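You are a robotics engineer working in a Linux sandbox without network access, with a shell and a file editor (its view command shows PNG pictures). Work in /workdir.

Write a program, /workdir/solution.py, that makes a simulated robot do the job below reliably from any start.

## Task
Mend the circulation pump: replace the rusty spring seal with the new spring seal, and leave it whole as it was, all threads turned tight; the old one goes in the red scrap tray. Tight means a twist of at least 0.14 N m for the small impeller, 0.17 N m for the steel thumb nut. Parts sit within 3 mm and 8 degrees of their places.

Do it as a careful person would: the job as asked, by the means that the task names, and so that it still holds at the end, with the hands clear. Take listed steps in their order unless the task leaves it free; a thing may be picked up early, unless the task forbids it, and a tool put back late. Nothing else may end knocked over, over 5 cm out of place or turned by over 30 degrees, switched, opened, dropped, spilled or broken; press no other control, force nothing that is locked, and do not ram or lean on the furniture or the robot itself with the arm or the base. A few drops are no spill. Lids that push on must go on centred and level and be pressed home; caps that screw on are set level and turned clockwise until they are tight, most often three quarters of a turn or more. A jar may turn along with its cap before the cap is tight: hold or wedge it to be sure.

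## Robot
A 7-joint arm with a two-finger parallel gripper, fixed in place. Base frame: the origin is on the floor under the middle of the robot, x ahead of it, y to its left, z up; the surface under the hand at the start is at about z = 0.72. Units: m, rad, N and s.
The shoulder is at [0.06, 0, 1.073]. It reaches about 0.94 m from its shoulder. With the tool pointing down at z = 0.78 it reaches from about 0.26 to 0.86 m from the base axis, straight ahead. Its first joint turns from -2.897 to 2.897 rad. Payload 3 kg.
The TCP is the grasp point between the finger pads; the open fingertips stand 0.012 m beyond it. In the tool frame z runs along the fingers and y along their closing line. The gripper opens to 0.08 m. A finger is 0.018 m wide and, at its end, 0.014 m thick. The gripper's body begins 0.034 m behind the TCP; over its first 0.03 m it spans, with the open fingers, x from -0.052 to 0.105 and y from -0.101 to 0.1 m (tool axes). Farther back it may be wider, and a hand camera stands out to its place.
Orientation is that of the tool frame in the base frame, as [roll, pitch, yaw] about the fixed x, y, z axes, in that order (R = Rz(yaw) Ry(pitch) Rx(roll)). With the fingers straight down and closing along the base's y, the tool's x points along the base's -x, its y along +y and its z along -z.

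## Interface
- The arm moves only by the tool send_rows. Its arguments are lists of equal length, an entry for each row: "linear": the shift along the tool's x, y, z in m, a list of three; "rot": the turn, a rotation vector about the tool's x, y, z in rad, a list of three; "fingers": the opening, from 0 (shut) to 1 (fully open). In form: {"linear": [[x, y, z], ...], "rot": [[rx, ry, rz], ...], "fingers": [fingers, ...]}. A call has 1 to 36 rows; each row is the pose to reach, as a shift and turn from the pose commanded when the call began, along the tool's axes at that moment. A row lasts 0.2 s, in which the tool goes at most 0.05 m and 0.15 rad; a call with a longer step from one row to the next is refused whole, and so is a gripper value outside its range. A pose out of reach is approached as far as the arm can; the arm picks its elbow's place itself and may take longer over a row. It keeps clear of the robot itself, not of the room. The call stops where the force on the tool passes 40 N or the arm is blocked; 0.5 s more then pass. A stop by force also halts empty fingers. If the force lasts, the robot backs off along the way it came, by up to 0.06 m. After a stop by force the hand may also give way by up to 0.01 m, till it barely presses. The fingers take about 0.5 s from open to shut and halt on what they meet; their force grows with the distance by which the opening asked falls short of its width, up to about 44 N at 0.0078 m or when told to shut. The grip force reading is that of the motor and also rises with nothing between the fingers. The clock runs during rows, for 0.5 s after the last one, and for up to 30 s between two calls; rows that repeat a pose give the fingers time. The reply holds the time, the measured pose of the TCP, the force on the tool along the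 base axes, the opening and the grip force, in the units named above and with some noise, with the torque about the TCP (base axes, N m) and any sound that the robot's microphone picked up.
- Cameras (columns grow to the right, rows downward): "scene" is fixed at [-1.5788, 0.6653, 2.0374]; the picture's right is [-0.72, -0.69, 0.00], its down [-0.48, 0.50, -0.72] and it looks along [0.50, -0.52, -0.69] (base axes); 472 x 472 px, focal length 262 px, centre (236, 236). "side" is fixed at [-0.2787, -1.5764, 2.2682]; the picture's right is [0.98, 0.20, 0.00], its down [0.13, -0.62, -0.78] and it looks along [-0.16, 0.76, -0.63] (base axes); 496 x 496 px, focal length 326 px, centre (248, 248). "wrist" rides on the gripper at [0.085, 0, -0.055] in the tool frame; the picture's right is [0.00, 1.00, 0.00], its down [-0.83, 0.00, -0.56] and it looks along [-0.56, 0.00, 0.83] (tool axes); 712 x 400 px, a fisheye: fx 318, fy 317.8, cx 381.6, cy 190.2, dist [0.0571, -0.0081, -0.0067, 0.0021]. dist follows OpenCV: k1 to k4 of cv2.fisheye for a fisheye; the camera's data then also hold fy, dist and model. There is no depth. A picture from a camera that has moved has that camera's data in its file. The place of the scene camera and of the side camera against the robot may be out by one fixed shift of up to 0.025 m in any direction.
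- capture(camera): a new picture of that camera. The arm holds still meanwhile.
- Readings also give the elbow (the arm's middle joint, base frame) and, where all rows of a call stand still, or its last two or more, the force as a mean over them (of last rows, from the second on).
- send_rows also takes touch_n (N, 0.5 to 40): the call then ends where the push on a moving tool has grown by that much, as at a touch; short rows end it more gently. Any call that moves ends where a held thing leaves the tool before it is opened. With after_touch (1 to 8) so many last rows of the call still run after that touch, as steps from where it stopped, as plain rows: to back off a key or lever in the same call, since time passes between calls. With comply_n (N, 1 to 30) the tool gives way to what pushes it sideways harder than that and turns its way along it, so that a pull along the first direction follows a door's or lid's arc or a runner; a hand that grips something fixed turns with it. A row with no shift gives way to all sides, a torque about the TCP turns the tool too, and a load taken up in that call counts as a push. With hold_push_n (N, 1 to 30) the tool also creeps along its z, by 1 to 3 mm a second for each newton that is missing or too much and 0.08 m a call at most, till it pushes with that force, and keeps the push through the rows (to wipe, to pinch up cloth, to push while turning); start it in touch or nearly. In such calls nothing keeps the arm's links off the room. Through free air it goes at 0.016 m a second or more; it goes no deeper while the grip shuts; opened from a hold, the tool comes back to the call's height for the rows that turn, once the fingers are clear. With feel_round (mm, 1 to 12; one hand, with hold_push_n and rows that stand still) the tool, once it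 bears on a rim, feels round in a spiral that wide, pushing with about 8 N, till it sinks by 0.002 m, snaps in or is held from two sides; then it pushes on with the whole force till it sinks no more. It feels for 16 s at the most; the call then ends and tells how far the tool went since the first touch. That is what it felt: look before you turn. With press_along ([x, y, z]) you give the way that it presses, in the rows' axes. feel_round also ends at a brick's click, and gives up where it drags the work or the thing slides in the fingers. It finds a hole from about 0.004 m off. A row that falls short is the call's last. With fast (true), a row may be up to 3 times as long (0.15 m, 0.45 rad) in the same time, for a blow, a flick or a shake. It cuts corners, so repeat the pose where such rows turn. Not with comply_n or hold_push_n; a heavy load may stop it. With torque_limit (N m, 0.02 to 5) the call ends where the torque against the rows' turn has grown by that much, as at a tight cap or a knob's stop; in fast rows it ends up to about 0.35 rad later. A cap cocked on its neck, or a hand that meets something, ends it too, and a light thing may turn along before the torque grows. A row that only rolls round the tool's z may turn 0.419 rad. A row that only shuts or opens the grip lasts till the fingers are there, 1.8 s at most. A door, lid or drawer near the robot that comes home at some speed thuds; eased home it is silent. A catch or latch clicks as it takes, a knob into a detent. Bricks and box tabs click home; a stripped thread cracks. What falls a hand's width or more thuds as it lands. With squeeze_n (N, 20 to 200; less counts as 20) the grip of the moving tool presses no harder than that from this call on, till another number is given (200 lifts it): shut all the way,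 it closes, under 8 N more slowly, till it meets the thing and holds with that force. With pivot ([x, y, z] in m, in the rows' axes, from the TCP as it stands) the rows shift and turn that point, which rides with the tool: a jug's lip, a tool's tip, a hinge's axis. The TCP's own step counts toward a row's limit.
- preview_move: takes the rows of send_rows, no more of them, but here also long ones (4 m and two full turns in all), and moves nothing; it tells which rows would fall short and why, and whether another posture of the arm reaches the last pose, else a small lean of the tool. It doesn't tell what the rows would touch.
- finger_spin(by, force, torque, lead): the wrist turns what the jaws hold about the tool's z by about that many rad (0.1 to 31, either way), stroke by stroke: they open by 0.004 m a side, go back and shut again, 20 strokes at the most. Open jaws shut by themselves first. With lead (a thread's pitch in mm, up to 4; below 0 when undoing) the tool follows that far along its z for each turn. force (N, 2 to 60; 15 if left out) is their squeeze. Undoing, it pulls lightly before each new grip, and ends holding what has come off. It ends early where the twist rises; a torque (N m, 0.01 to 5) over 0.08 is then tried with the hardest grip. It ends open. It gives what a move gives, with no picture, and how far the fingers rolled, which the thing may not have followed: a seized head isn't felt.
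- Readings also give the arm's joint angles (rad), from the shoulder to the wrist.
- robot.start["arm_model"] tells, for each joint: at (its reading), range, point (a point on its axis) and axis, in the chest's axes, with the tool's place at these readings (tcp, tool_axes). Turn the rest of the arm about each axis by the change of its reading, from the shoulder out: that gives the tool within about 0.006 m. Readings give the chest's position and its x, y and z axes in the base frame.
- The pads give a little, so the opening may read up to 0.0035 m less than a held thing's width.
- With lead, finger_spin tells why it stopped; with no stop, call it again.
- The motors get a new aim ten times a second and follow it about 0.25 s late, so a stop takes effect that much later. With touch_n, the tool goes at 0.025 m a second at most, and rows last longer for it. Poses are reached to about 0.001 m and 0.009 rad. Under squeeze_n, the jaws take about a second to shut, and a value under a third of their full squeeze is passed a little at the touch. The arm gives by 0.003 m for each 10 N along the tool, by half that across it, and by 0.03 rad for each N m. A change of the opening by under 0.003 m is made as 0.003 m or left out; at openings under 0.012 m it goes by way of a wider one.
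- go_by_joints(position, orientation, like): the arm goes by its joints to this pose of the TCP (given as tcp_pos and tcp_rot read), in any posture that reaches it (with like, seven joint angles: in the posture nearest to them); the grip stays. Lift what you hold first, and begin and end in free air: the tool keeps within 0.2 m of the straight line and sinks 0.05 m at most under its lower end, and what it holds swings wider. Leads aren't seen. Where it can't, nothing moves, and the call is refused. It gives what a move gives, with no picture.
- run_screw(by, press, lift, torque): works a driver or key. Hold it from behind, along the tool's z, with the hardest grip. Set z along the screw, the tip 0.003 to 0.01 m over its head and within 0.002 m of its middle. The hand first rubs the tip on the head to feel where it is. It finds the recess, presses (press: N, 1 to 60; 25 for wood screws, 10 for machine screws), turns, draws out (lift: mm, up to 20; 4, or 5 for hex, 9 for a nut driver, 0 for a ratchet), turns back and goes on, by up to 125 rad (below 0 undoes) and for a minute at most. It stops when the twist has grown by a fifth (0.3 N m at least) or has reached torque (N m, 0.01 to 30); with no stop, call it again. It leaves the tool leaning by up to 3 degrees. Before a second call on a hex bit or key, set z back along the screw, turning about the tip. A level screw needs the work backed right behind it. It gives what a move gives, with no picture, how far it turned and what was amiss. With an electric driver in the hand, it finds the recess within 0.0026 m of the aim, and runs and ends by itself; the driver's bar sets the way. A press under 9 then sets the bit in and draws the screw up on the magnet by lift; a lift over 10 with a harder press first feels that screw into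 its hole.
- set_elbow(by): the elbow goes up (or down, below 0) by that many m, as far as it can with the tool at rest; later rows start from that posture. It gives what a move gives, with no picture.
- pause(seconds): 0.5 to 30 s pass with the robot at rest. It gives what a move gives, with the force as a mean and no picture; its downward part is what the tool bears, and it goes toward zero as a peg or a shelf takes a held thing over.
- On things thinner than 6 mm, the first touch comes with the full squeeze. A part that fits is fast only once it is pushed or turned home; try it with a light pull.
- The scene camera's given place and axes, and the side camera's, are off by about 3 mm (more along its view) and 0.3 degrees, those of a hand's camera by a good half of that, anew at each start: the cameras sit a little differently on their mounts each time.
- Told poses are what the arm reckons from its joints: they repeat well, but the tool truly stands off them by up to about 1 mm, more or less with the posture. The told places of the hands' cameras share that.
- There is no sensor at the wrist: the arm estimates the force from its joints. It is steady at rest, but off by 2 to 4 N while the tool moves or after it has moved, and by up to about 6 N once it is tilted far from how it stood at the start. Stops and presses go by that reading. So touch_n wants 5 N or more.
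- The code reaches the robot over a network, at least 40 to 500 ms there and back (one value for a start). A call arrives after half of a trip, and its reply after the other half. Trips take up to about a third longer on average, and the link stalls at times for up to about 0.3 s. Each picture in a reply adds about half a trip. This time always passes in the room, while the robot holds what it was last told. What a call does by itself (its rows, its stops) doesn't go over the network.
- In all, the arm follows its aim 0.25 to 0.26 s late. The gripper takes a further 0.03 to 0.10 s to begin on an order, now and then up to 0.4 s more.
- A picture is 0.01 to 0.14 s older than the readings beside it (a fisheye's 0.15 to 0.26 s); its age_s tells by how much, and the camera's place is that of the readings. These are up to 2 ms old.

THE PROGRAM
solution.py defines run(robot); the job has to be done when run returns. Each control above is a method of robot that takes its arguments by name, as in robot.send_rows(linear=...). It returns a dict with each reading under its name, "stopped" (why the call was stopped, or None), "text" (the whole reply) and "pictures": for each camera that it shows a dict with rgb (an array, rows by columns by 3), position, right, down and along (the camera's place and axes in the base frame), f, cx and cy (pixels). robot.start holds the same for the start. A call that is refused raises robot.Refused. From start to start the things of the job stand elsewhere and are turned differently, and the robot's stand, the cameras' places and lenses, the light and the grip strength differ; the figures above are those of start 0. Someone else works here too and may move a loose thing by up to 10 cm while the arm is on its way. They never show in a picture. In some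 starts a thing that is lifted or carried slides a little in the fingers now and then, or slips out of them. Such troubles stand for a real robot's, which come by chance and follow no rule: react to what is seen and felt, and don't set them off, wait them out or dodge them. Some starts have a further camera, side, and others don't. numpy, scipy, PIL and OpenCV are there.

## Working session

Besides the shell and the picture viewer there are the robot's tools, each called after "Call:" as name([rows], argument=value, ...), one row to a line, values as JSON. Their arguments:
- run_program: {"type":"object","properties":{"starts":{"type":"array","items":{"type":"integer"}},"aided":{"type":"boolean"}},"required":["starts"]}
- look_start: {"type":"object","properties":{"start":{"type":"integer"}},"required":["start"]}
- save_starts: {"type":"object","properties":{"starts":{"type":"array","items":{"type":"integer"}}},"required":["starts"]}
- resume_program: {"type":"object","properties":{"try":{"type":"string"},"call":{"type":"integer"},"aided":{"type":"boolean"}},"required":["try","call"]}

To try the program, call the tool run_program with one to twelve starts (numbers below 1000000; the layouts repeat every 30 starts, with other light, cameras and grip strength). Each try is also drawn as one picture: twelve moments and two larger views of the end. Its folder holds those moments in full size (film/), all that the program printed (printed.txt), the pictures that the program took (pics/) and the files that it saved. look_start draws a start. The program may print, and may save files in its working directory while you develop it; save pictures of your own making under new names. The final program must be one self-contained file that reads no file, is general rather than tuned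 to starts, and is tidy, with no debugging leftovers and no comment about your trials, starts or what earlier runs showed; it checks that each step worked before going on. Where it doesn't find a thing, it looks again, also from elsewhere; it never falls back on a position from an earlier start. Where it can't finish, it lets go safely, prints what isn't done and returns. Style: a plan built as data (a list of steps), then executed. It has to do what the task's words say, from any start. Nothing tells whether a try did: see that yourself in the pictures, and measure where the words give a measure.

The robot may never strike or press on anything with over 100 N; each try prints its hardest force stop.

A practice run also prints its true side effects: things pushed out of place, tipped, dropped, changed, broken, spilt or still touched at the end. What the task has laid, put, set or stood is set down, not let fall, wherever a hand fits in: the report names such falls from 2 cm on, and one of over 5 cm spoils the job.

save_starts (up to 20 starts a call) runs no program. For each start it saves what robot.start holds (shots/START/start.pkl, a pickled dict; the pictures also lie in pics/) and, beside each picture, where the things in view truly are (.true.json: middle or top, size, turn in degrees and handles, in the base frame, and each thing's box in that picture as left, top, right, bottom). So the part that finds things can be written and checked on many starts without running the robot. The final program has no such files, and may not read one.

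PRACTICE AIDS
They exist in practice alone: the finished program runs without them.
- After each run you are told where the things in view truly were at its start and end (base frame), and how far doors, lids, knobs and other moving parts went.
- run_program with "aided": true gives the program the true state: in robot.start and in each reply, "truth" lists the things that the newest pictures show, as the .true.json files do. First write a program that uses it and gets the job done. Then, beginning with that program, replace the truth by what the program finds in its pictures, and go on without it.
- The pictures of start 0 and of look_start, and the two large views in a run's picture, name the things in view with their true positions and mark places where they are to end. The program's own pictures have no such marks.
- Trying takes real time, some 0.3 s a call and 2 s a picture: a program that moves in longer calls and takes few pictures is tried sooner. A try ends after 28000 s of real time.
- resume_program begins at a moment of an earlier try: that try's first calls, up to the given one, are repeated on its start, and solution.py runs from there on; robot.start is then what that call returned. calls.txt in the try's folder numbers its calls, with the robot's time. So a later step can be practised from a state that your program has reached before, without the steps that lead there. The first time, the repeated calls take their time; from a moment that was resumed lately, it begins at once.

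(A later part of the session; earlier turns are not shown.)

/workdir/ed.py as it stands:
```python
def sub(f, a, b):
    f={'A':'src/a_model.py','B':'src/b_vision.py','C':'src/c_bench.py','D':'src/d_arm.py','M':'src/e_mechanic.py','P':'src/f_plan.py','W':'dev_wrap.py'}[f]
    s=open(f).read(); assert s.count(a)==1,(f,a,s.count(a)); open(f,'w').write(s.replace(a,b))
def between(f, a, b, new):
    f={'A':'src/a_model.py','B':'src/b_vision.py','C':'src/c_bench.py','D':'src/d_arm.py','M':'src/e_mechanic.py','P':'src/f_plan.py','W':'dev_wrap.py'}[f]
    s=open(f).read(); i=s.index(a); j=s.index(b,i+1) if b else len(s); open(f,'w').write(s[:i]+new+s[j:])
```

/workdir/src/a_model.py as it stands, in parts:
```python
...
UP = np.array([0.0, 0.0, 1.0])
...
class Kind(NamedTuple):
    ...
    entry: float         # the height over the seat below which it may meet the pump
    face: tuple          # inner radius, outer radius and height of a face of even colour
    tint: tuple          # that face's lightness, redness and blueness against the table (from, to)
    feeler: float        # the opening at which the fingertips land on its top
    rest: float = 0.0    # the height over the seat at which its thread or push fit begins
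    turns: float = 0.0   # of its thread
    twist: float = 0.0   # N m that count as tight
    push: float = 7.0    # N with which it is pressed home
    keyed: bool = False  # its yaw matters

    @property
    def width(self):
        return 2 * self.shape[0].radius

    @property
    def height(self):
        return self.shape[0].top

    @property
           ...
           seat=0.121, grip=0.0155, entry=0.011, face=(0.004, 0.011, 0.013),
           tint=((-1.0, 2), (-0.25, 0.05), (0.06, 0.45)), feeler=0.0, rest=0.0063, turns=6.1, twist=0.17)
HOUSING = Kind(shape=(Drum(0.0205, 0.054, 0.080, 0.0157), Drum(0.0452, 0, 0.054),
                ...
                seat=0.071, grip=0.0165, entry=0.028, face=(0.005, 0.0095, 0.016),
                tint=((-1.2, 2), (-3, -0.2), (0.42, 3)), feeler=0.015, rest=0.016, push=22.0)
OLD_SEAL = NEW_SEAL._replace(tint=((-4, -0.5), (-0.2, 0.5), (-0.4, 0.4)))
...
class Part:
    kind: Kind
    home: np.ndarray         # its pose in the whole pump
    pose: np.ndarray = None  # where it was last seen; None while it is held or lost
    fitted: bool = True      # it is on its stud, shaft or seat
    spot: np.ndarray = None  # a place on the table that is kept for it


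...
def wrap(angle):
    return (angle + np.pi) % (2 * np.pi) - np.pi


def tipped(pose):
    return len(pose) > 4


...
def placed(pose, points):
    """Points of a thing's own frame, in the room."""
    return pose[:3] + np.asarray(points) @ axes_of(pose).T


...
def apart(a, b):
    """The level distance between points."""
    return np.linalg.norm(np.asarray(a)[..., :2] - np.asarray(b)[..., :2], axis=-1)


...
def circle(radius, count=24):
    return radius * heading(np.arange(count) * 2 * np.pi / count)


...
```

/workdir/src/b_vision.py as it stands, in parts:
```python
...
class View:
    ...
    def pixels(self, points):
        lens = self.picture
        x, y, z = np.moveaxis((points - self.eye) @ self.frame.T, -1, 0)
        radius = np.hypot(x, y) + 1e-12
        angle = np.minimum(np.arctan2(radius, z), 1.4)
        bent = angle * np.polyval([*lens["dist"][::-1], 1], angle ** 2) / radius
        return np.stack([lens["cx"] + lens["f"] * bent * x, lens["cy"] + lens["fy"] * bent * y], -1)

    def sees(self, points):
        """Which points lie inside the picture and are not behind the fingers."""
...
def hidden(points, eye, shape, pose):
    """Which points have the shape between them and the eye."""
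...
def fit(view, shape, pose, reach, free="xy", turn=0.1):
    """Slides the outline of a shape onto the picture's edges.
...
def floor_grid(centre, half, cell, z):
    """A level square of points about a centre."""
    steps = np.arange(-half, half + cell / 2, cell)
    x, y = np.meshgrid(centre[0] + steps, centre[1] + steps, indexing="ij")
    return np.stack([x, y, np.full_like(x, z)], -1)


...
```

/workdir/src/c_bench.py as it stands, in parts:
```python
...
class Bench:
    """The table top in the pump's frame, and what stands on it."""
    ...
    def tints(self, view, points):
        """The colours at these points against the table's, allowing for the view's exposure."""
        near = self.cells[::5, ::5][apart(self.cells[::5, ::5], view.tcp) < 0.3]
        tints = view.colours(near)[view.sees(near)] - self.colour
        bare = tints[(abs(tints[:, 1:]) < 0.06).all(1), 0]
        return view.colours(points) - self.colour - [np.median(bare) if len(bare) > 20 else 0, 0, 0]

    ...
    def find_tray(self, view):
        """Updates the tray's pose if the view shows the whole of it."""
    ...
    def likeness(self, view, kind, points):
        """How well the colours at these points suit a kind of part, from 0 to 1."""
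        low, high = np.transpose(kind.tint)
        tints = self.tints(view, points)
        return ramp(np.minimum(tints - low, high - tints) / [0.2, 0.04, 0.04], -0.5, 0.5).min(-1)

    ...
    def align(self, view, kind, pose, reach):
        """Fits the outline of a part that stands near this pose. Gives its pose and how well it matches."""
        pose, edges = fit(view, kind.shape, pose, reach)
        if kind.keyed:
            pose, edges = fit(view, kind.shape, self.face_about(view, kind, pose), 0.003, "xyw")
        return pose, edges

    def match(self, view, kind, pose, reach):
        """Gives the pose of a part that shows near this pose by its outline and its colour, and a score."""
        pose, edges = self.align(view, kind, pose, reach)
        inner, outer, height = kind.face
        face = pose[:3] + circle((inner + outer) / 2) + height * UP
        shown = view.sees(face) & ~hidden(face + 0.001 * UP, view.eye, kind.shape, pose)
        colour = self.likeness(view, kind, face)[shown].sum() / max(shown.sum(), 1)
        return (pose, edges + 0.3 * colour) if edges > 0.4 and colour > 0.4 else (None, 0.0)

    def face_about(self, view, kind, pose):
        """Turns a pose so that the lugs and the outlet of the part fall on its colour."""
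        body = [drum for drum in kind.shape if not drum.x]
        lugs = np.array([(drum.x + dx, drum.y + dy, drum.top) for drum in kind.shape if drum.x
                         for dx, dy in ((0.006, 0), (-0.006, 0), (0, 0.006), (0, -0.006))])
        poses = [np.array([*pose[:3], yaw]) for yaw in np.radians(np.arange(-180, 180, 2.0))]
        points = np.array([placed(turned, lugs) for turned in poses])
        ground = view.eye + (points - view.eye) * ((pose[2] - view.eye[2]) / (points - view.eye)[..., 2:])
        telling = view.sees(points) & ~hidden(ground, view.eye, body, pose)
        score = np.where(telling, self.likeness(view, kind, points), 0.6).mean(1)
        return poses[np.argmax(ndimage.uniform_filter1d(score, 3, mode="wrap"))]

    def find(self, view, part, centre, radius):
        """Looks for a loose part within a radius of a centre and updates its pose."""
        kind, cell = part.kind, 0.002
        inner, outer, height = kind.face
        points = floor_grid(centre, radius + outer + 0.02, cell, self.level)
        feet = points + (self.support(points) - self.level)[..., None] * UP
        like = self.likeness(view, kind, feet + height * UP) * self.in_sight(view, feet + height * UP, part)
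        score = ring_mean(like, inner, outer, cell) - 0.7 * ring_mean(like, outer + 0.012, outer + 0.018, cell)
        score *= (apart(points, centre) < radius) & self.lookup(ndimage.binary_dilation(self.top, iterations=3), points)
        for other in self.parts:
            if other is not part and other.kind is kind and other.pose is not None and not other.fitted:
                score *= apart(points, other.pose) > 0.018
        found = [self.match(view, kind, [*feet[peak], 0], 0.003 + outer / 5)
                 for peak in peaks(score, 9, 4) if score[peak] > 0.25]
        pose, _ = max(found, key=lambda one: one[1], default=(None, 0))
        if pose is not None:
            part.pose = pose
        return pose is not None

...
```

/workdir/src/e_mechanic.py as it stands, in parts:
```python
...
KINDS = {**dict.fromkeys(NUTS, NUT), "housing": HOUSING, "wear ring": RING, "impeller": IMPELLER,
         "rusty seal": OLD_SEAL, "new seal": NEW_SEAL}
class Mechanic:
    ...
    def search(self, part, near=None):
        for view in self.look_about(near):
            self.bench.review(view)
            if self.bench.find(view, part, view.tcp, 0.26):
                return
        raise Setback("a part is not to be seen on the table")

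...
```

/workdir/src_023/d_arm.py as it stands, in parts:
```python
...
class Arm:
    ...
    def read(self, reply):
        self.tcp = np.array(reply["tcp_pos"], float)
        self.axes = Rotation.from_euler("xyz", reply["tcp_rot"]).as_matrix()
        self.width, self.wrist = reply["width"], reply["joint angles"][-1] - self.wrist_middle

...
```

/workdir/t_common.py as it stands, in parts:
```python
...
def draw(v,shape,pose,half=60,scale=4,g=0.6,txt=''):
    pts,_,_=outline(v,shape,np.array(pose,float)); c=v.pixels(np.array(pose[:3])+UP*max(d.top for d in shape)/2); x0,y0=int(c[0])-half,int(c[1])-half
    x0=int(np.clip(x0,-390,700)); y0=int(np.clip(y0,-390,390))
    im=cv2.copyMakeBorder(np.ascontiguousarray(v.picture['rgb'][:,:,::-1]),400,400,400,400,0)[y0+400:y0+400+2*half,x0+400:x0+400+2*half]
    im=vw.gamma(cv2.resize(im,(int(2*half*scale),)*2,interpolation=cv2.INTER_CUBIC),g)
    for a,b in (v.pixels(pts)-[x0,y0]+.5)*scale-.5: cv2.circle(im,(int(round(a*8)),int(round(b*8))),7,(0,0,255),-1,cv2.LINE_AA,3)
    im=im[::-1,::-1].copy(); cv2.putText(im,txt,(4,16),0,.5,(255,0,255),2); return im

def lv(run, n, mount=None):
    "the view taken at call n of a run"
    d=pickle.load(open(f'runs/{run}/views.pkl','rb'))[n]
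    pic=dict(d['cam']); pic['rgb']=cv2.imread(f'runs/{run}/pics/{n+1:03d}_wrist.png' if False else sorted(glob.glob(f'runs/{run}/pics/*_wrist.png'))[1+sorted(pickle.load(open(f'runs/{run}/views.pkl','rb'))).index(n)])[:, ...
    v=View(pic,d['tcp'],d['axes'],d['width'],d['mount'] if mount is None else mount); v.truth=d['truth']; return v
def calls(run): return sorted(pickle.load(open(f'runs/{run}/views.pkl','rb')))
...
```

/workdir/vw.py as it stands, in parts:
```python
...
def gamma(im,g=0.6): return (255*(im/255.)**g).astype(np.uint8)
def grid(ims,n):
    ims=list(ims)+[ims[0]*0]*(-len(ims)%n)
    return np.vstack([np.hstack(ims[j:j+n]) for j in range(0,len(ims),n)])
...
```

View /workdir/runs/027_start100/film.png

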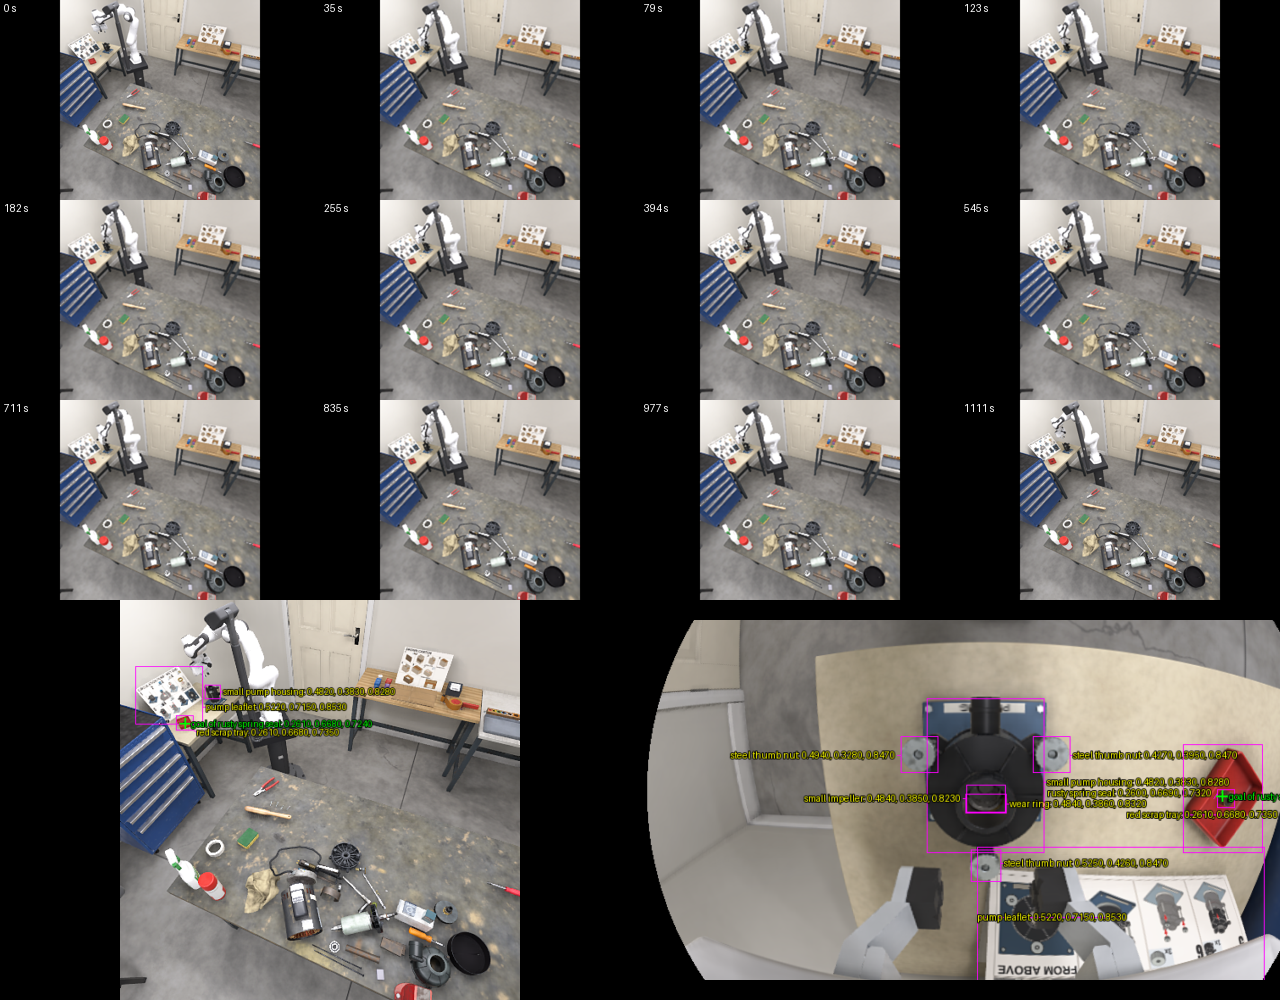

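```bash
cd /workdir && cp -r src src_027 && ls runs/027_start100 runs/027_start100/pics | head -30; grep -h SHOT runs/025_start7[245]/log.txt runs/026_start79/log.txt | head -20; grep -c SHOT runs/025_*/log.txt runs/026_*/log.txt; cat vw.py | head -40
```

```text
runs/027_start100:
calls.txt
film
film.png
pics
printed.txt
solution.py

runs/027_start100/pics:
000_scene.json
000_scene.png
000_side.json
000_side.png
000_wrist.json
000_wrist.png
001_wrist.json
001_wrist.png
003_wrist.json
003_wrist.png
006_wrist.json
006_wrist.png
008_wrist.json
008_wrist.png
011_wrist.json
011_wrist.png
013_wrist.json
013_wrist.png
065_wrist.json
065_wrist.png
072_wrist.json
  36   67.3 SHOT new seal [0.3924, 0.5279, 0.7208, 0.0]
  48   91.5 SHOT new seal [0.6653, 0.1902, 0.7321, -0.276, 1.5708]
  52   98.9 SHOT new seal [0.6653, 0.1902, 0.7321, -0.276, 1.5708]
  56  105.3 SHOT new seal [0.6653, 0.1902, 0.7321, -0.276, 1.5708]
  59  112.4 SHOT new seal [0.6653, 0.1902, 0.7321, -0.276, 1.5708]
  63  121.6 SHOT new seal [0.6653, 0.1902, 0.7321, -0.276, 1.5708]
  75  144.9 SHOT new seal [0.395, 0.528, 0.7208, 0.0]
  77  150.6 SHOT new seal [0.395, 0.528, 0.7208, 0.0]
  79  154.3 SHOT new seal [0.395, 0.528, 0.7208, 0.0]
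  81  160.2 SHOT new seal [0.395, 0.528, 0.7208, 0.0]
  85  170.2 SHOT new seal [0.395, 0.528, 0.7208, 0.0]
  97  194.3 SHOT new seal [0.663, 0.1894, 0.7321, -0.0546, 1.5708]
 101  202.0 SHOT new seal [0.663, 0.1894, 0.7321, -0.0546, 1.5708]
 105  208.3 SHOT new seal [0.663, 0.1894, 0.7321, -0.0546, 1.5708]
 108  215.7 SHOT new seal [0.663, 0.1894, 0.7321, -0.0546, 1.5708]
 112  225.2 SHOT new seal [0.663, 0.1894, 0.7321, -0.0546, 1.5708]
 124  249.0 SHOT new seal [0.395, 0.528, 0.7208, 0.0]
 126  255.1 SHOT new seal [0.395, 0.528, 0.7208, 0.0]
 128  258.7 SHOT new seal [0.395, 0.528, 0.7208, 0.0]
 130  264.5 SHOT new seal [0.395, 0.528, 0.7208, 0.0]
runs/025_start72/log.txt:40
runs/025_start73/log.txt:1
runs/025_start74/log.txt:40
runs/025_start75/log.txt:36
runs/026_start76/log.txt:6
runs/026_start77/log.txt:0
runs/026_start78/log.txt:6
runs/026_start79/log.txt:60
import numpy as np, cv2, pickle
def load(p): return pickle.load(open(p,'rb'))
def project(pic,P):
    P=np.asarray(P,float); d=P-np.asarray(pic['position'])
    x=d@np.asarray(pic['right']); y=d@np.asarray(pic['down']); z=d@np.asarray(pic['along'])
    r=np.hypot(x,y)+1e-12; th=np.arctan2(r,z); k=pic['dist']; t2=th*th
    td=th*(1+t2*(k[0]+t2*(k[1]+t2*(k[2]+t2*k[3]))))
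    return np.stack([pic['cx']+pic['f']*td*x/r, pic['cy']+pic['fy']*td*y/r],-1)
def plane(pic,o,u,v,w,h,res,interp=cv2.INTER_CUBIC):
    "picture resampled on a plane: o centre, u right, v down"
    a=(np.arange(int(w/res))+.5)*res-w/2; b=(np.arange(int(h/res))+.5)*res-h/2
    P=np.asarray(o)+a[None,:,None]*np.asarray(u)+b[:,None,None]*np.asarray(v)
    q=project(pic,P).astype(np.float32)
    return cv2.remap(np.ascontiguousarray(pic['rgb'][:,:,::-1]),q[...,0],q[...,1],interp)
def gamma(im,g=0.6): return (255*(im/255.)**g).astype(np.uint8)
def grid(ims,n):
    ims=list(ims)+[ims[0]*0]*(-len(ims)%n)
    return np.vstack([np.hstack(ims[j:j+n]) for j in range(0,len(ims),n)])
def overlay(pic,circles,centre,half=100,scale=3,g=0.6,flip=True):
    "circles: (x,y,z,r,colour); crop about the 3-d point centre"
    c=project(pic,centre); x0,y0=int(c[0])-half,int(c[1])-half
    im=cv2.copyMakeBorder(np.ascontiguousarray(pic['rgb'][:,:,::-1]),400,400,400,400,0)[y0+400:y0+400+2*half,x0+400:x0+400+2*half]
    im=gamma(cv2.resize(im,None,fx=scale,fy=scale,interpolation=cv2.INTER_CUBIC),g)
    for x,y,z,r,col in circles:
        t=np.linspace(0,2*np.pi,48,endpoint=False)
        q=project(pic,np.c_[x+r*np.cos(t),y+r*np.sin(t),z+0*t])
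        for u,v in (q-[x0,y0]+.5)*scale-.5: cv2.circle(im,(int(round(u*8)),int(round(v*8))),8,col,-1,cv2.LINE_AA,3)
    return im[::-1,::-1].copy() if flip else im
def pump_truth(truth):
    h = [t for t in truth if 'housing' in t['name']][0]
    y = np.radians(h['yaw'] + 90); u = np.array([np.cos(y), np.sin(y), 0]); v = np.array([-u[1], u[0], 0])
    C = np.array([*h['centre'][:2], 0]) + u*0.0035
    return C, y, u, v
def crop(pic,y0=0,y1=300,x0=180,x1=480,s=2,g=.7):
    return gamma(cv2.resize(pic['rgb'][::-1,::-1,::-1][y0:y1,x0:x1],None,fx=s,fy=s,interpolation=cv2.INTER_CUBIC),g)
```

```bash
cd /workdir && cat > t19.py <<'E'
from t_common import *
import re,ast
def shots():
    out=[]
    for run in ('025_start72','025_start74','025_start75','026_start76','026_start78','026_start79'):
        cs=calls(run)
        for l in open(f'runs/{run}/log.txt'):
            m=re.match(r'\s*(\d+)\s+\S+\s+SHOT (.*) (\[.*\])',l)
            if m:
                n=max(c for c in cs if c<=int(m[1])); out.append((run,n,m[2],np.array(ast.literal_eval(m[3]))))
    return out
def posture(p): return 'up' if len(p)==4 else 'lie' if p[4]<2 else 'down'
if __name__=='__main__':
    S=shots(); import collections
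    print(collections.Counter((n,posture(p)) for _,_,n,p in S))
    ims=[]
    for run,n,name,p in S:
        if posture(p)!='up' and run in('025_start72','026_start79','025_start75'):
            v=lv(run,n); ims.append(draw(v,KINDS[name].shape,p,half=30,scale=3,txt=f'{run[-2:]} {n} {posture(p)}'))
    print(len(ims)); cv2.imwrite('v/a.png',vw.grid(ims[:63],9))
E
python3 t19.py
```

```text
Counter({('new seal', 'lie'): 48, ('left nut', 'lie'): 44, ('left nut', 'up'): 36, ('new seal', 'up'): 35, ('rusty seal', 'lie'): 10, ('new seal', 'down'): 5, ('rusty seal', 'up'): 5, ('rusty seal', 'down'): 5})
82
```

View /workdir/v/a.png

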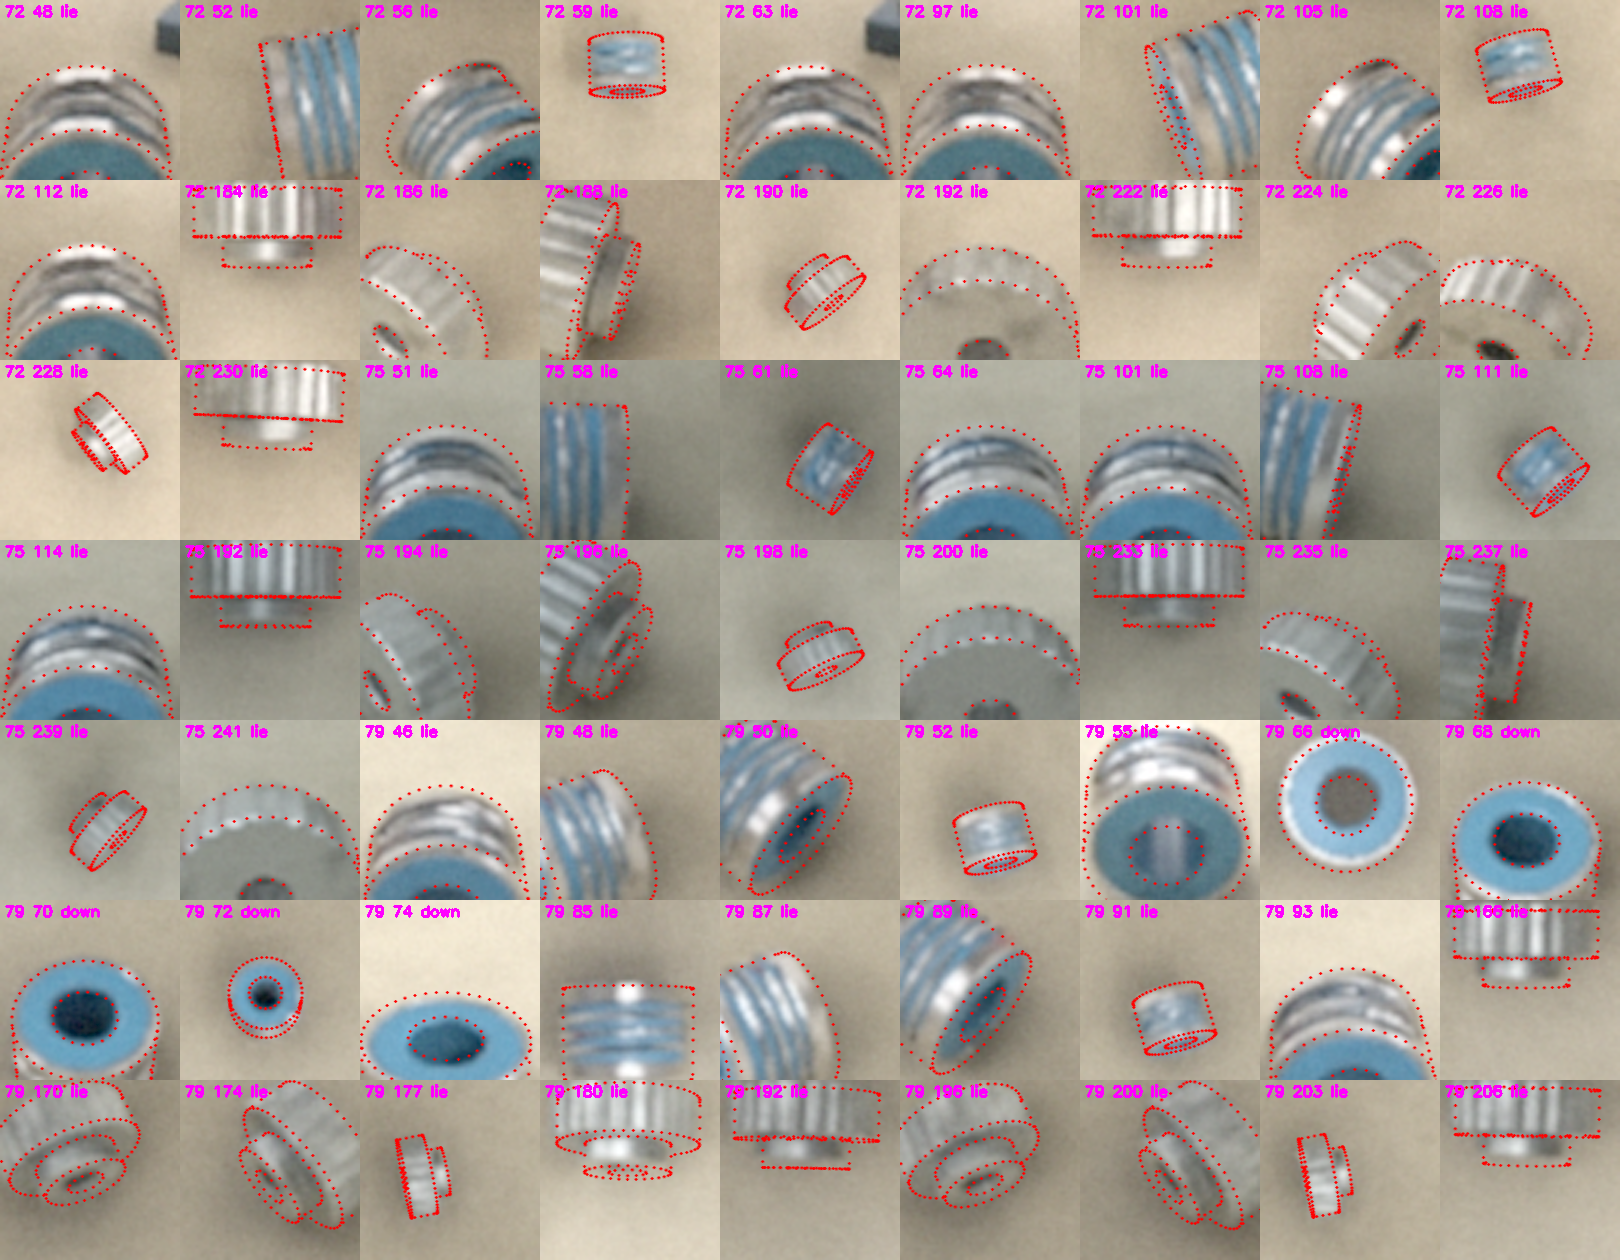

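```bash
cd /workdir && cat > t20.py <<'E'
from t19 import *
S=shots(); ims=[]
def crop(v,kind,p,txt):
    c=v.pixels(placed(p,kind.height/2*UP)); half=int(0.022/np.linalg.norm(p[:3]-v.eye)*318); x0,y0=int(c[0])-half,int(c[1])-half
    im=cv2.copyMakeBorder(np.ascontiguousarray(v.picture['rgb'][:,:,::-1]),400,400,400,400,0)[y0+400:y0+400+2*half,x0+400:x0+400+2*half]
    im=vw.gamma(cv2.resize(im,(200,200),interpolation=cv2.INTER_CUBIC),.8)[::-1,::-1].copy(); cv2.putText(im,txt,(4,16),0,.5,(255,0,255),2); return im
for run,n,name,p in S:
    if 'seal' in name and run=='026_start79':
        v=lv(run,n); ims.append(crop(v,KINDS[name],p,f'{n} {posture(p)} {np.degrees(wrap(p[3]-np.arctan2(*(v.eye-p[:3])[1::-1]))):.0f}'))
cv2.imwrite('v/a.png',vw.grid(ims,8))
E
python3 t20.py
```

```text
(no output)
```

View /workdir/v/a.png

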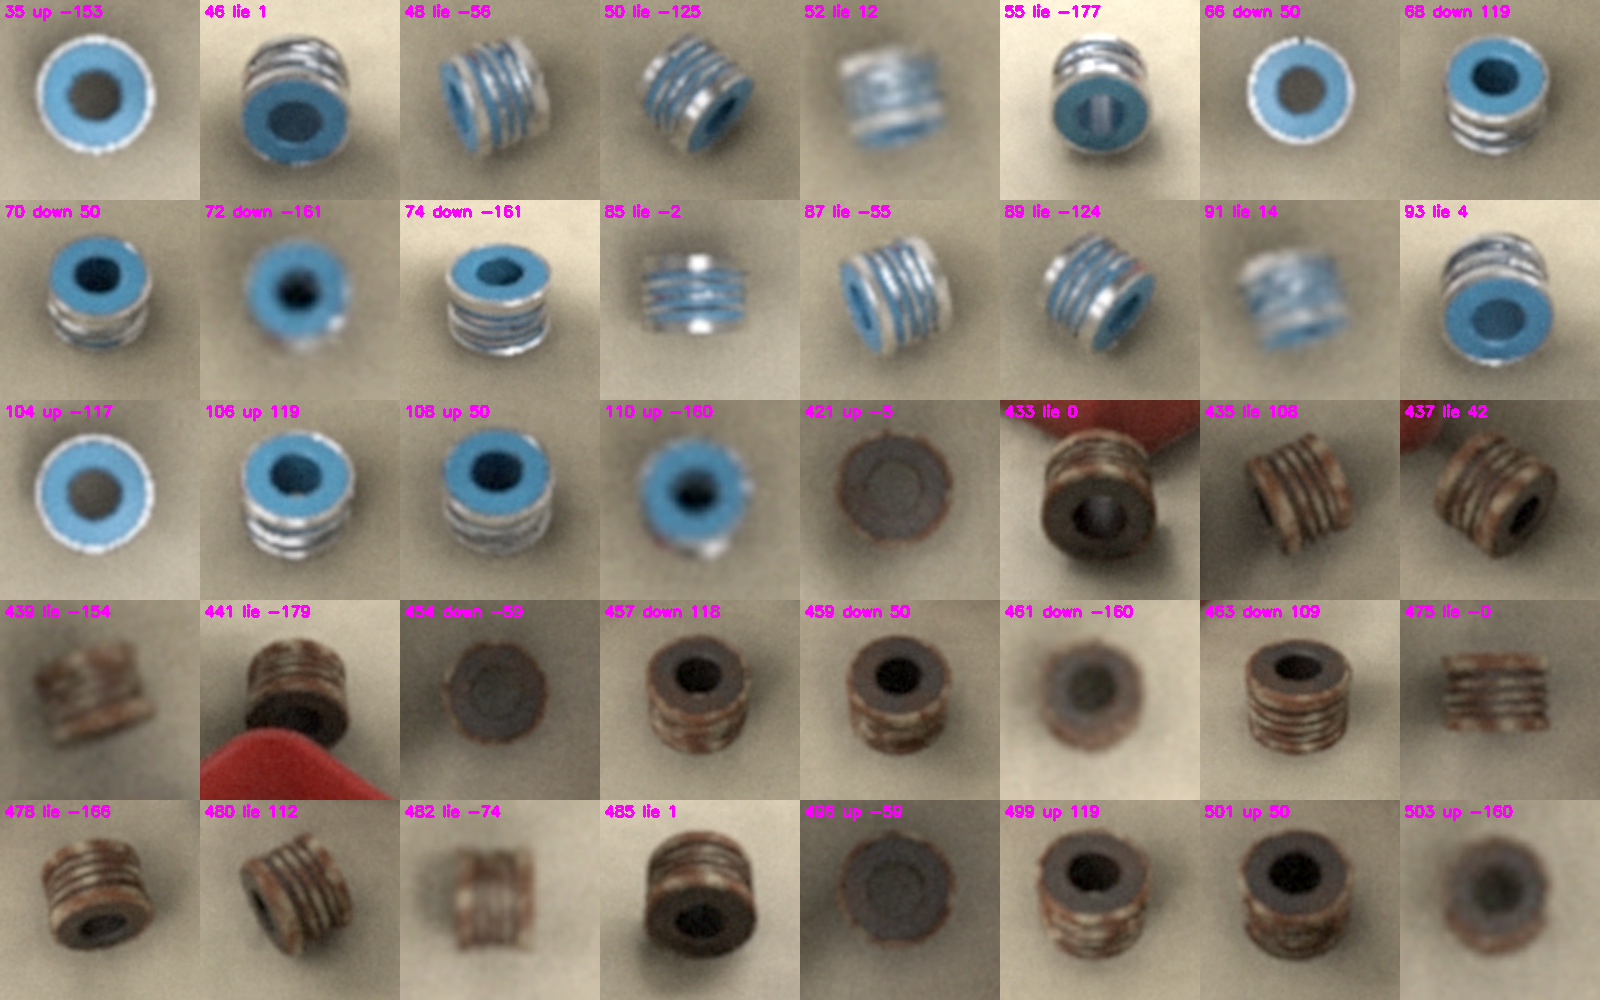

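```bash
cd /workdir && cat > t21.py <<'E'
from t19 import *
def bench_of(run):
    L=open(f'runs/{run}/log.txt').read().split('\n'); l=next(x for x in L if '< survey' in x); n=int(l.split()[0])
    m=re.search(r'pump (\[.*?\]) (\S+) mount (\[.*?\])',l); pump=np.r_[np.array(ast.literal_eval(m[1]))/1000,np.radians(float(m[2]))]; mount=np.array(ast.literal_eval(m[3]))/1000
    k=int(next(x for x in L if '< find_pump' in x or 'find_pump' in x).split()[0])
    cs=calls(run); first=[c for c in cs if c<=n]
    # five survey views: the last five before the touch
    t=int(next(x for x in L if 'touch_n' in x).split()[0]); cs=[c for c in cs if c<t][-5:]
    vs=[lv(run,c,mount) for c in cs]; vs[0],vs[1]=vs[1],vs[0]
    b=Bench(pump,vs); any(b.find_tray(v) for v in vs); return b
if __name__=='__main__':
    S=shots(); B={}; import collections; R=collections.defaultdict(list)
    for run,n,name,p in S:
        if run not in B: B[run]=bench_of(run)
        b=B[run]; v=lv(run,n); k=KINDS[name]; mid=placed(p,k.height/2*UP)
        pts=floor_grid(mid,0.007,0.001,mid[2]).reshape(-1,3); pts=pts[apart(pts,mid)<0.0071]
        t=b.tints(v,pts); 
        R[name,posture(p)].append([b.likeness(v,k,pts).mean(),*np.median(t,0),*t.mean(0), fit(v,k.shape,p,0.002)[1]])
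    np.set_printoptions(precision=2,suppress=True,linewidth=200)
    for k,a in R.items(): print(k,len(a)); print(np.percentile(a,[0,10,50,90,100],axis=0))
E
python3 t21.py
```

```text
('new seal', 'up') 35
[[ 0.46 -1.35 -0.62  0.38 -1.34 -0.55  0.35  0.82]
 [ 0.48 -1.01 -0.6   0.43 -1.07 -0.52  0.37  0.84]
 [ 0.55 -0.67 -0.51  0.64 -0.76 -0.45  0.57  0.9 ]
 [ 0.75 -0.38 -0.27  0.72 -0.57 -0.25  0.66  0.97]
 [ 0.81 -0.25 -0.23  0.74 -0.5  -0.22  0.67  0.98]]
('new seal', 'lie') 48
[[ 0.   -0.87 -0.62  0.3  -0.98 -0.61  0.31  0.4 ]
 [ 0.16 -0.78 -0.6   0.32 -0.91 -0.56  0.33  0.48]
 [ 0.45 -0.4  -0.25  0.41 -0.4  -0.26  0.41  0.71]
 [ 0.82 -0.19 -0.18  0.7  -0.19 -0.2   0.68  0.8 ]
 [ 0.99 -0.13 -0.14  0.74 -0.13 -0.17  0.72  0.86]]
('left nut', 'up') 36
[[ 0.81 -0.5  -0.1   0.15 -0.69 -0.09  0.15  0.68]
 [ 0.83 -0.33 -0.09  0.16 -0.53 -0.09  0.16  0.7 ]
 [ 0.89 -0.13 -0.09  0.19 -0.29 -0.08  0.18  0.8 ]
 [ 0.97  0.11 -0.08  0.21 -0.05 -0.08  0.19  0.92]
 [ 0.99  0.42 -0.08  0.22  0.22 -0.08  0.2   0.94]]
('left nut', 'lie') 44
[[ 0.4  -0.68 -0.09  0.04 -0.69 -0.09  0.07  0.33]
 [ 0.76 -0.57 -0.09  0.09 -0.6  -0.08  0.1   0.39]
 [ 0.95 -0.28 -0.08  0.16 -0.29 -0.08  0.15  0.48]
 [ 1.   -0.11 -0.05  0.2  -0.12 -0.05  0.18  0.6 ]
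 [ 1.    0.14 -0.04  0.21  0.07 -0.04  0.2   0.68]]
('new seal', 'down') 5
[[ 0.45 -0.76 -0.63  0.43 -0.92 -0.55  0.37  0.8 ]
 [ 0.47 -0.72 -0.63  0.45 -0.86 -0.54  0.41  0.82]
 [ 0.56 -0.51 -0.57  0.69 -0.64 -0.52  0.63  0.86]
 [ 0.67 -0.32 -0.3   0.73 -0.57 -0.29  0.67  0.93]
 [ 0.73 -0.28 -0.28  0.74 -0.56 -0.24  0.68  0.96]]
('rusty seal', 'up') 5
[[ 0.97 -1.12  0.01  0.04 -1.4   0.01  0.01  0.69]
 [ 0.98 -1.1   0.01  0.04 -1.36  0.01  0.01  0.7 ]
 [ 1.   -1.05  0.02  0.04 -1.14  0.02  0.04  0.77]
 [ 1.   -0.92  0.05  0.07 -0.93  0.07  0.07  0.86]
 [ 1.   -0.84  0.06  0.07 -0.85  0.07  0.07  0.92]]
('rusty seal', 'lie') 10
[[ 0.86 -1.65  0.03 -0.15 -1.51  0.04 -0.15  0.49]
 [ 0.92 -1.6   0.07 -0.14 -1.51  0.08 -0.15  0.58]
 [ 0.98 -0.98  0.14 -0.09 -1.02  0.14 -0.1   0.63]
 [ 1.   -0.85  0.16 -0.05 -0.84  0.16 -0.05  0.82]
 [ 1.   -0.66  0.16 -0.01 -0.68  0.16  0.02  0.93]]
('rusty seal', 'down') 5
[[ 1.   -1.22 -0.   -0.16 -1.4   0.   -0.15  0.68]
 [ 1.   -1.18  0.01 -0.11 -1.37  0.02 -0.11  0.71]
 [ 1.   -1.07  0.08  0.   -1.19  0.08 -0.    0.82]
 [ 1.   -1.05  0.15  0.05 -1.05  0.16  0.04  0.9 ]
 [ 1.   -1.03  0.18  0.07 -1.03  0.18  0.06  0.93]]
```

```bash
cd /workdir && cat > e1.py <<'E'
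from ed import *
sub('A','''    keyed: bool = False  # its yaw matters
''','''    keyed: bool = False  # its yaw matters
    tumbles: tuple = ()  # the pitches at which it may lie after a fall
''')
sub('A','''feeler=0.0, rest=0.0063, turns=6.1, twist=0.17)''','''feeler=0.0, rest=0.0063, turns=6.1, twist=0.17,
           tumbles=(np.pi / 2, np.pi))''')
sub('A','''tint=((-1.2, 2), (-3, -0.2), (0.42, 3)), feeler=0.015, rest=0.016, push=22.0)''','''tint=((-1.2, 2), (-3, -0.13), (0.28, 3)), feeler=0.015, rest=0.016, push=22.0,
                tumbles=(np.pi / 2,))''')
sub('A','''    spot: np.ndarray = None  # a place''','''    fallen: bool = False     # it may not be upright
    spot: np.ndarray = None  # a place''')
between('C','    def match(self, view, kind, pose, reach):','    def face_about','''    def align_tipped(self, view, kind, foot, pitch, reach):
        """Fits the outline of a part that lies on its flank or stands on its head near this foot."""
        middle = foot + (kind.width if pitch < 2 else kind.height) / 2 * UP
        fits = []
        for yaw in np.radians(np.arange(0, 360, 15)) if pitch < 2 else [0.0]:
            origin = placed(np.array([*middle, yaw, pitch]), -kind.height / 2 * UP)
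            fits.append(fit(view, kind.shape, [*origin, yaw, pitch], reach))
        fits.sort(key=lambda one: -one[1])
        return max((fit(view, kind.shape, pose, 0.0018, "xyw", 0.15) for pose, _ in fits[:3]), key=lambda one: one[1])

    def match(self, view, part, foot, reach):
        """Gives the pose of a part that shows near this foot by its outline and its colour, and a score."""
        kind = part.kind
        fits = [self.align(view, kind, [*foot, 0], reach)]
        fits += [self.align_tipped(view, kind, foot, pitch, reach) for pitch in kind.tumbles if part.fallen]
        pose, edges = max(fits, key=lambda one: one[1])
        if tipped(pose):
            colour = self.likeness(view, kind, placed(pose, kind.height / 2 * UP) + circle(0.005)).mean()
        else:
            inner, outer, height = kind.face
            face = pose[:3] + circle((inner + outer) / 2) + height * UP
            shown = view.sees(face) & ~hidden(face + 0.001 * UP, view.eye, kind.shape, pose)
            colour = self.likeness(view, kind, face)[shown].sum() / max(shown.sum(), 1)
        return (pose, edges + 0.3 * colour) if edges > 0.4 and colour > 0.4 else (None, 0.0)

''')
sub('C','self.match(view, kind, [*feet[peak], 0], 0.003 + outer / 5)','self.match(view, part, feet[peak], 0.003 + outer / 5)')
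E
python3 e1.py && cat > t22.py <<'E'
from t21 import *
import sys, multiprocessing as mp
cv2.setNumThreads(1)
S=shots(); B={r:bench_of(r) for r in {s[0] for s in S}}
def one(s):
    run,n,name,p=s; b=B[run]; v=lv(run,n); k=KINDS[name]; part=Part(k,p.copy(),None,False,True); b.parts=[part]
    mid=placed(p,k.height/2*UP); t=time.time()
    foot=np.array([*mid[:2],b.level]); sc=[b.align(v,k,[*foot,0],0.005)[1]]+[b.align_tipped(v,k,foot,q,0.005)[1] for q in k.tumbles]
    ok=b.find(v,part,mid+[0.003,0.004,0],0.03); t=time.time()-t
    tp=posture(p); tp='up' if 'seal' in name and tp=='down' else tp
    txt=f'{run} {n:4d} {name:10s} {tp:4s} d{np.linalg.norm(v.eye-mid)*1000:4.0f} {np.round(sc,2)} '
    if not ok: return False,txt+'NOT FOUND'
    q=part.pose; e=apart(placed(q,k.height/2*UP),mid)*1000; dy=np.degrees(wrap(q[3]-p[3])) if tp=='lie' else 0
    if 'seal' in name: dy=(dy+90)%180-90
    return posture(q)==tp and e<2 and abs(dy)<8, txt+f'{posture(q)} err {e:.1f} dyaw {dy:.0f} {t:.1f}s'
with mp.Pool(8) as P: R=P.map(one,S)
print(sum(r[0] for r in R),len(R))
for ok,t in R:
    if not ok or len(sys.argv)>1: print('' if ok else 'BAD',t)
E
nproc; OMP_NUM_THREADS=1 OPENBLAS_NUM_THREADS=1 python3 t22.py
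```

```text
2
141 188
BAD 025_start72   48 new seal   lie  d 130 [0.56 0.68] lie err 9.1 dyaw 84 1.2s
BAD 025_start72   52 new seal   lie  d 146 [0.26 0.6 ] lie err 3.5 dyaw -1 1.8s
BAD 025_start72   59 new seal   lie  d 292 [0.5  0.53] lie err 2.5 dyaw -0 1.2s
BAD 025_start72   63 new seal   lie  d 132 [0.49 0.69] lie err 10.8 dyaw 82 1.2s
BAD 025_start72   97 new seal   lie  d 133 [0.52 0.68] lie err 6.7 dyaw 5 1.2s
BAD 025_start72  112 new seal   lie  d 132 [0.55 0.63] up err 12.4 dyaw 3 1.3s
BAD 025_start72  184 left nut   lie  d 165 [0.35 0.31 0.37] NOT FOUND
BAD 025_start72  190 left nut   lie  d 293 [0.46 0.41 0.42] up err 1.7 dyaw 158 1.6s
BAD 025_start72  192 left nut   lie  d 130 [0.45 0.58 0.23] lie err 1.1 dyaw -9 1.5s
BAD 025_start72  222 left nut   lie  d 164 [0.31 0.43 0.31] NOT FOUND
BAD 025_start72  228 left nut   lie  d 292 [0.48 0.41 0.37] up err 2.1 dyaw 69 1.7s
BAD 025_start72  230 left nut   lie  d 165 [0.28 0.54 0.32] lie err 3.0 dyaw 1 1.7s
BAD 025_start74   47 new seal   lie  d 129 [0.51 0.81] up err 11.6 dyaw 75 1.2s
BAD 025_start74   58 new seal   lie  d 293 [0.48 0.48] lie err 0.2 dyaw 12 1.2s
BAD 025_start74   61 new seal   lie  d 131 [0.53 0.8 ] up err 11.3 dyaw 75 1.2s
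BAD 025_start74   98 new seal   lie  d 129 [0.5 0.8] up err 11.6 dyaw 78 1.2s
BAD 025_start74  112 new seal   lie  d 131 [0.52 0.79] up err 11.7 dyaw 78 1.3s
BAD 025_start74  191 left nut   lie  d 142 [0.26 0.42 0.32] NOT FOUND
BAD 025_start74  193 left nut   lie  d 293 [0.51 0.38 0.45] up err 2.8 dyaw 131 1.6s
BAD 025_start74  229 left nut   lie  d 142 [0.34 0.44 0.23] lie err 0.9 dyaw 9 3.2s
BAD 025_start74  233 left nut   lie  d 293 [0.44 0.39 0.41] up err 5.5 dyaw -153 1.6s
BAD 025_start75   51 new seal   lie  d 129 [0.53 0.75] up err 12.5 dyaw -38 1.3s
BAD 025_start75   58 new seal   lie  d 144 [0.26 0.37] lie err 2.5 dyaw 3 1.2s
BAD 025_start75   61 new seal   lie  d 292 [0.56 0.57] lie err 2.8 dyaw 3 1.3s
BAD 025_start75   64 new seal   lie  d 130 [0.54 0.74] lie err 6.3 dyaw -85 1.1s
BAD 025_start75  101 new seal   lie  d 129 [0.57 0.75] up err 12.6 dyaw -24 1.2s
BAD 025_start75  111 new seal   lie  d 293 [0.47 0.57] lie err 2.7 dyaw 4 1.2s
BAD 025_start75  114 new seal   lie  d 130 [0.55 0.8 ] up err 13.4 dyaw -24 1.3s
BAD 025_start75  198 left nut   lie  d 292 [0.5  0.42 0.44] up err 2.5 dyaw 173 1.6s
BAD 025_start75  239 left nut   lie  d 291 [0.55 0.45 0.51] up err 2.6 dyaw 150 1.7s
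BAD 026_start76   37 new seal   up   d 167 [0.96 0.47] up err 2.5 dyaw 0 1.5s
BAD 026_start76   49 new seal   lie  d 128 [0.54 0.78] up err 12.3 dyaw -31 1.1s
BAD 026_start76   60 new seal   lie  d 292 [0.57 0.5 ] up err 2.4 dyaw -31 1.2s
BAD 026_start76   64 new seal   lie  d 159 [0.45 0.75] lie err 2.6 dyaw 1 1.2s
BAD 026_start78   49 new seal   lie  d 135 [0.5  0.79] lie err 3.4 dyaw 2 1.1s
BAD 026_start78   57 new seal   lie  d 161 [0.23 0.6 ] lie err 2.3 dyaw 4 1.2s
BAD 026_start78   60 new seal   lie  d 297 [0.57 0.51] up err 1.1 dyaw -37 1.2s
BAD 026_start78   64 new seal   lie  d 168 [0.32 0.58] lie err 2.5 dyaw 0 1.1s
BAD 026_start79   46 new seal   lie  d 137 [0.55 0.86] up err 13.9 dyaw 4 1.2s
BAD 026_start79   55 new seal   lie  d 137 [0.65 0.74] lie err 3.0 dyaw 1 1.2s
BAD 026_start79   93 new seal   lie  d 136 [0.55 0.84] up err 12.7 dyaw 3 1.2s
BAD 026_start79  166 left nut   lie  d 169 [0.42 0.43 0.44] lie err 6.2 dyaw 180 1.4s
BAD 026_start79  170 left nut   lie  d 171 [0.36 0.48 0.3 ] lie err 4.2 dyaw 178 1.5s
BAD 026_start79  206 left nut   lie  d 168 [0.29 0.39 0.37] NOT FOUND
BAD 026_start79  459 rusty seal up   d 153 [0.84 0.59] lie err 1.8 dyaw 0 1.4s
BAD 026_start79  482 rusty seal lie  d 298 [0.57 0.49] up err 2.8 dyaw -72 1.0s
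BAD 026_start79  501 rusty seal up   d 153 [0.77 0.57] lie err 1.9 dyaw 0 1.7s
```

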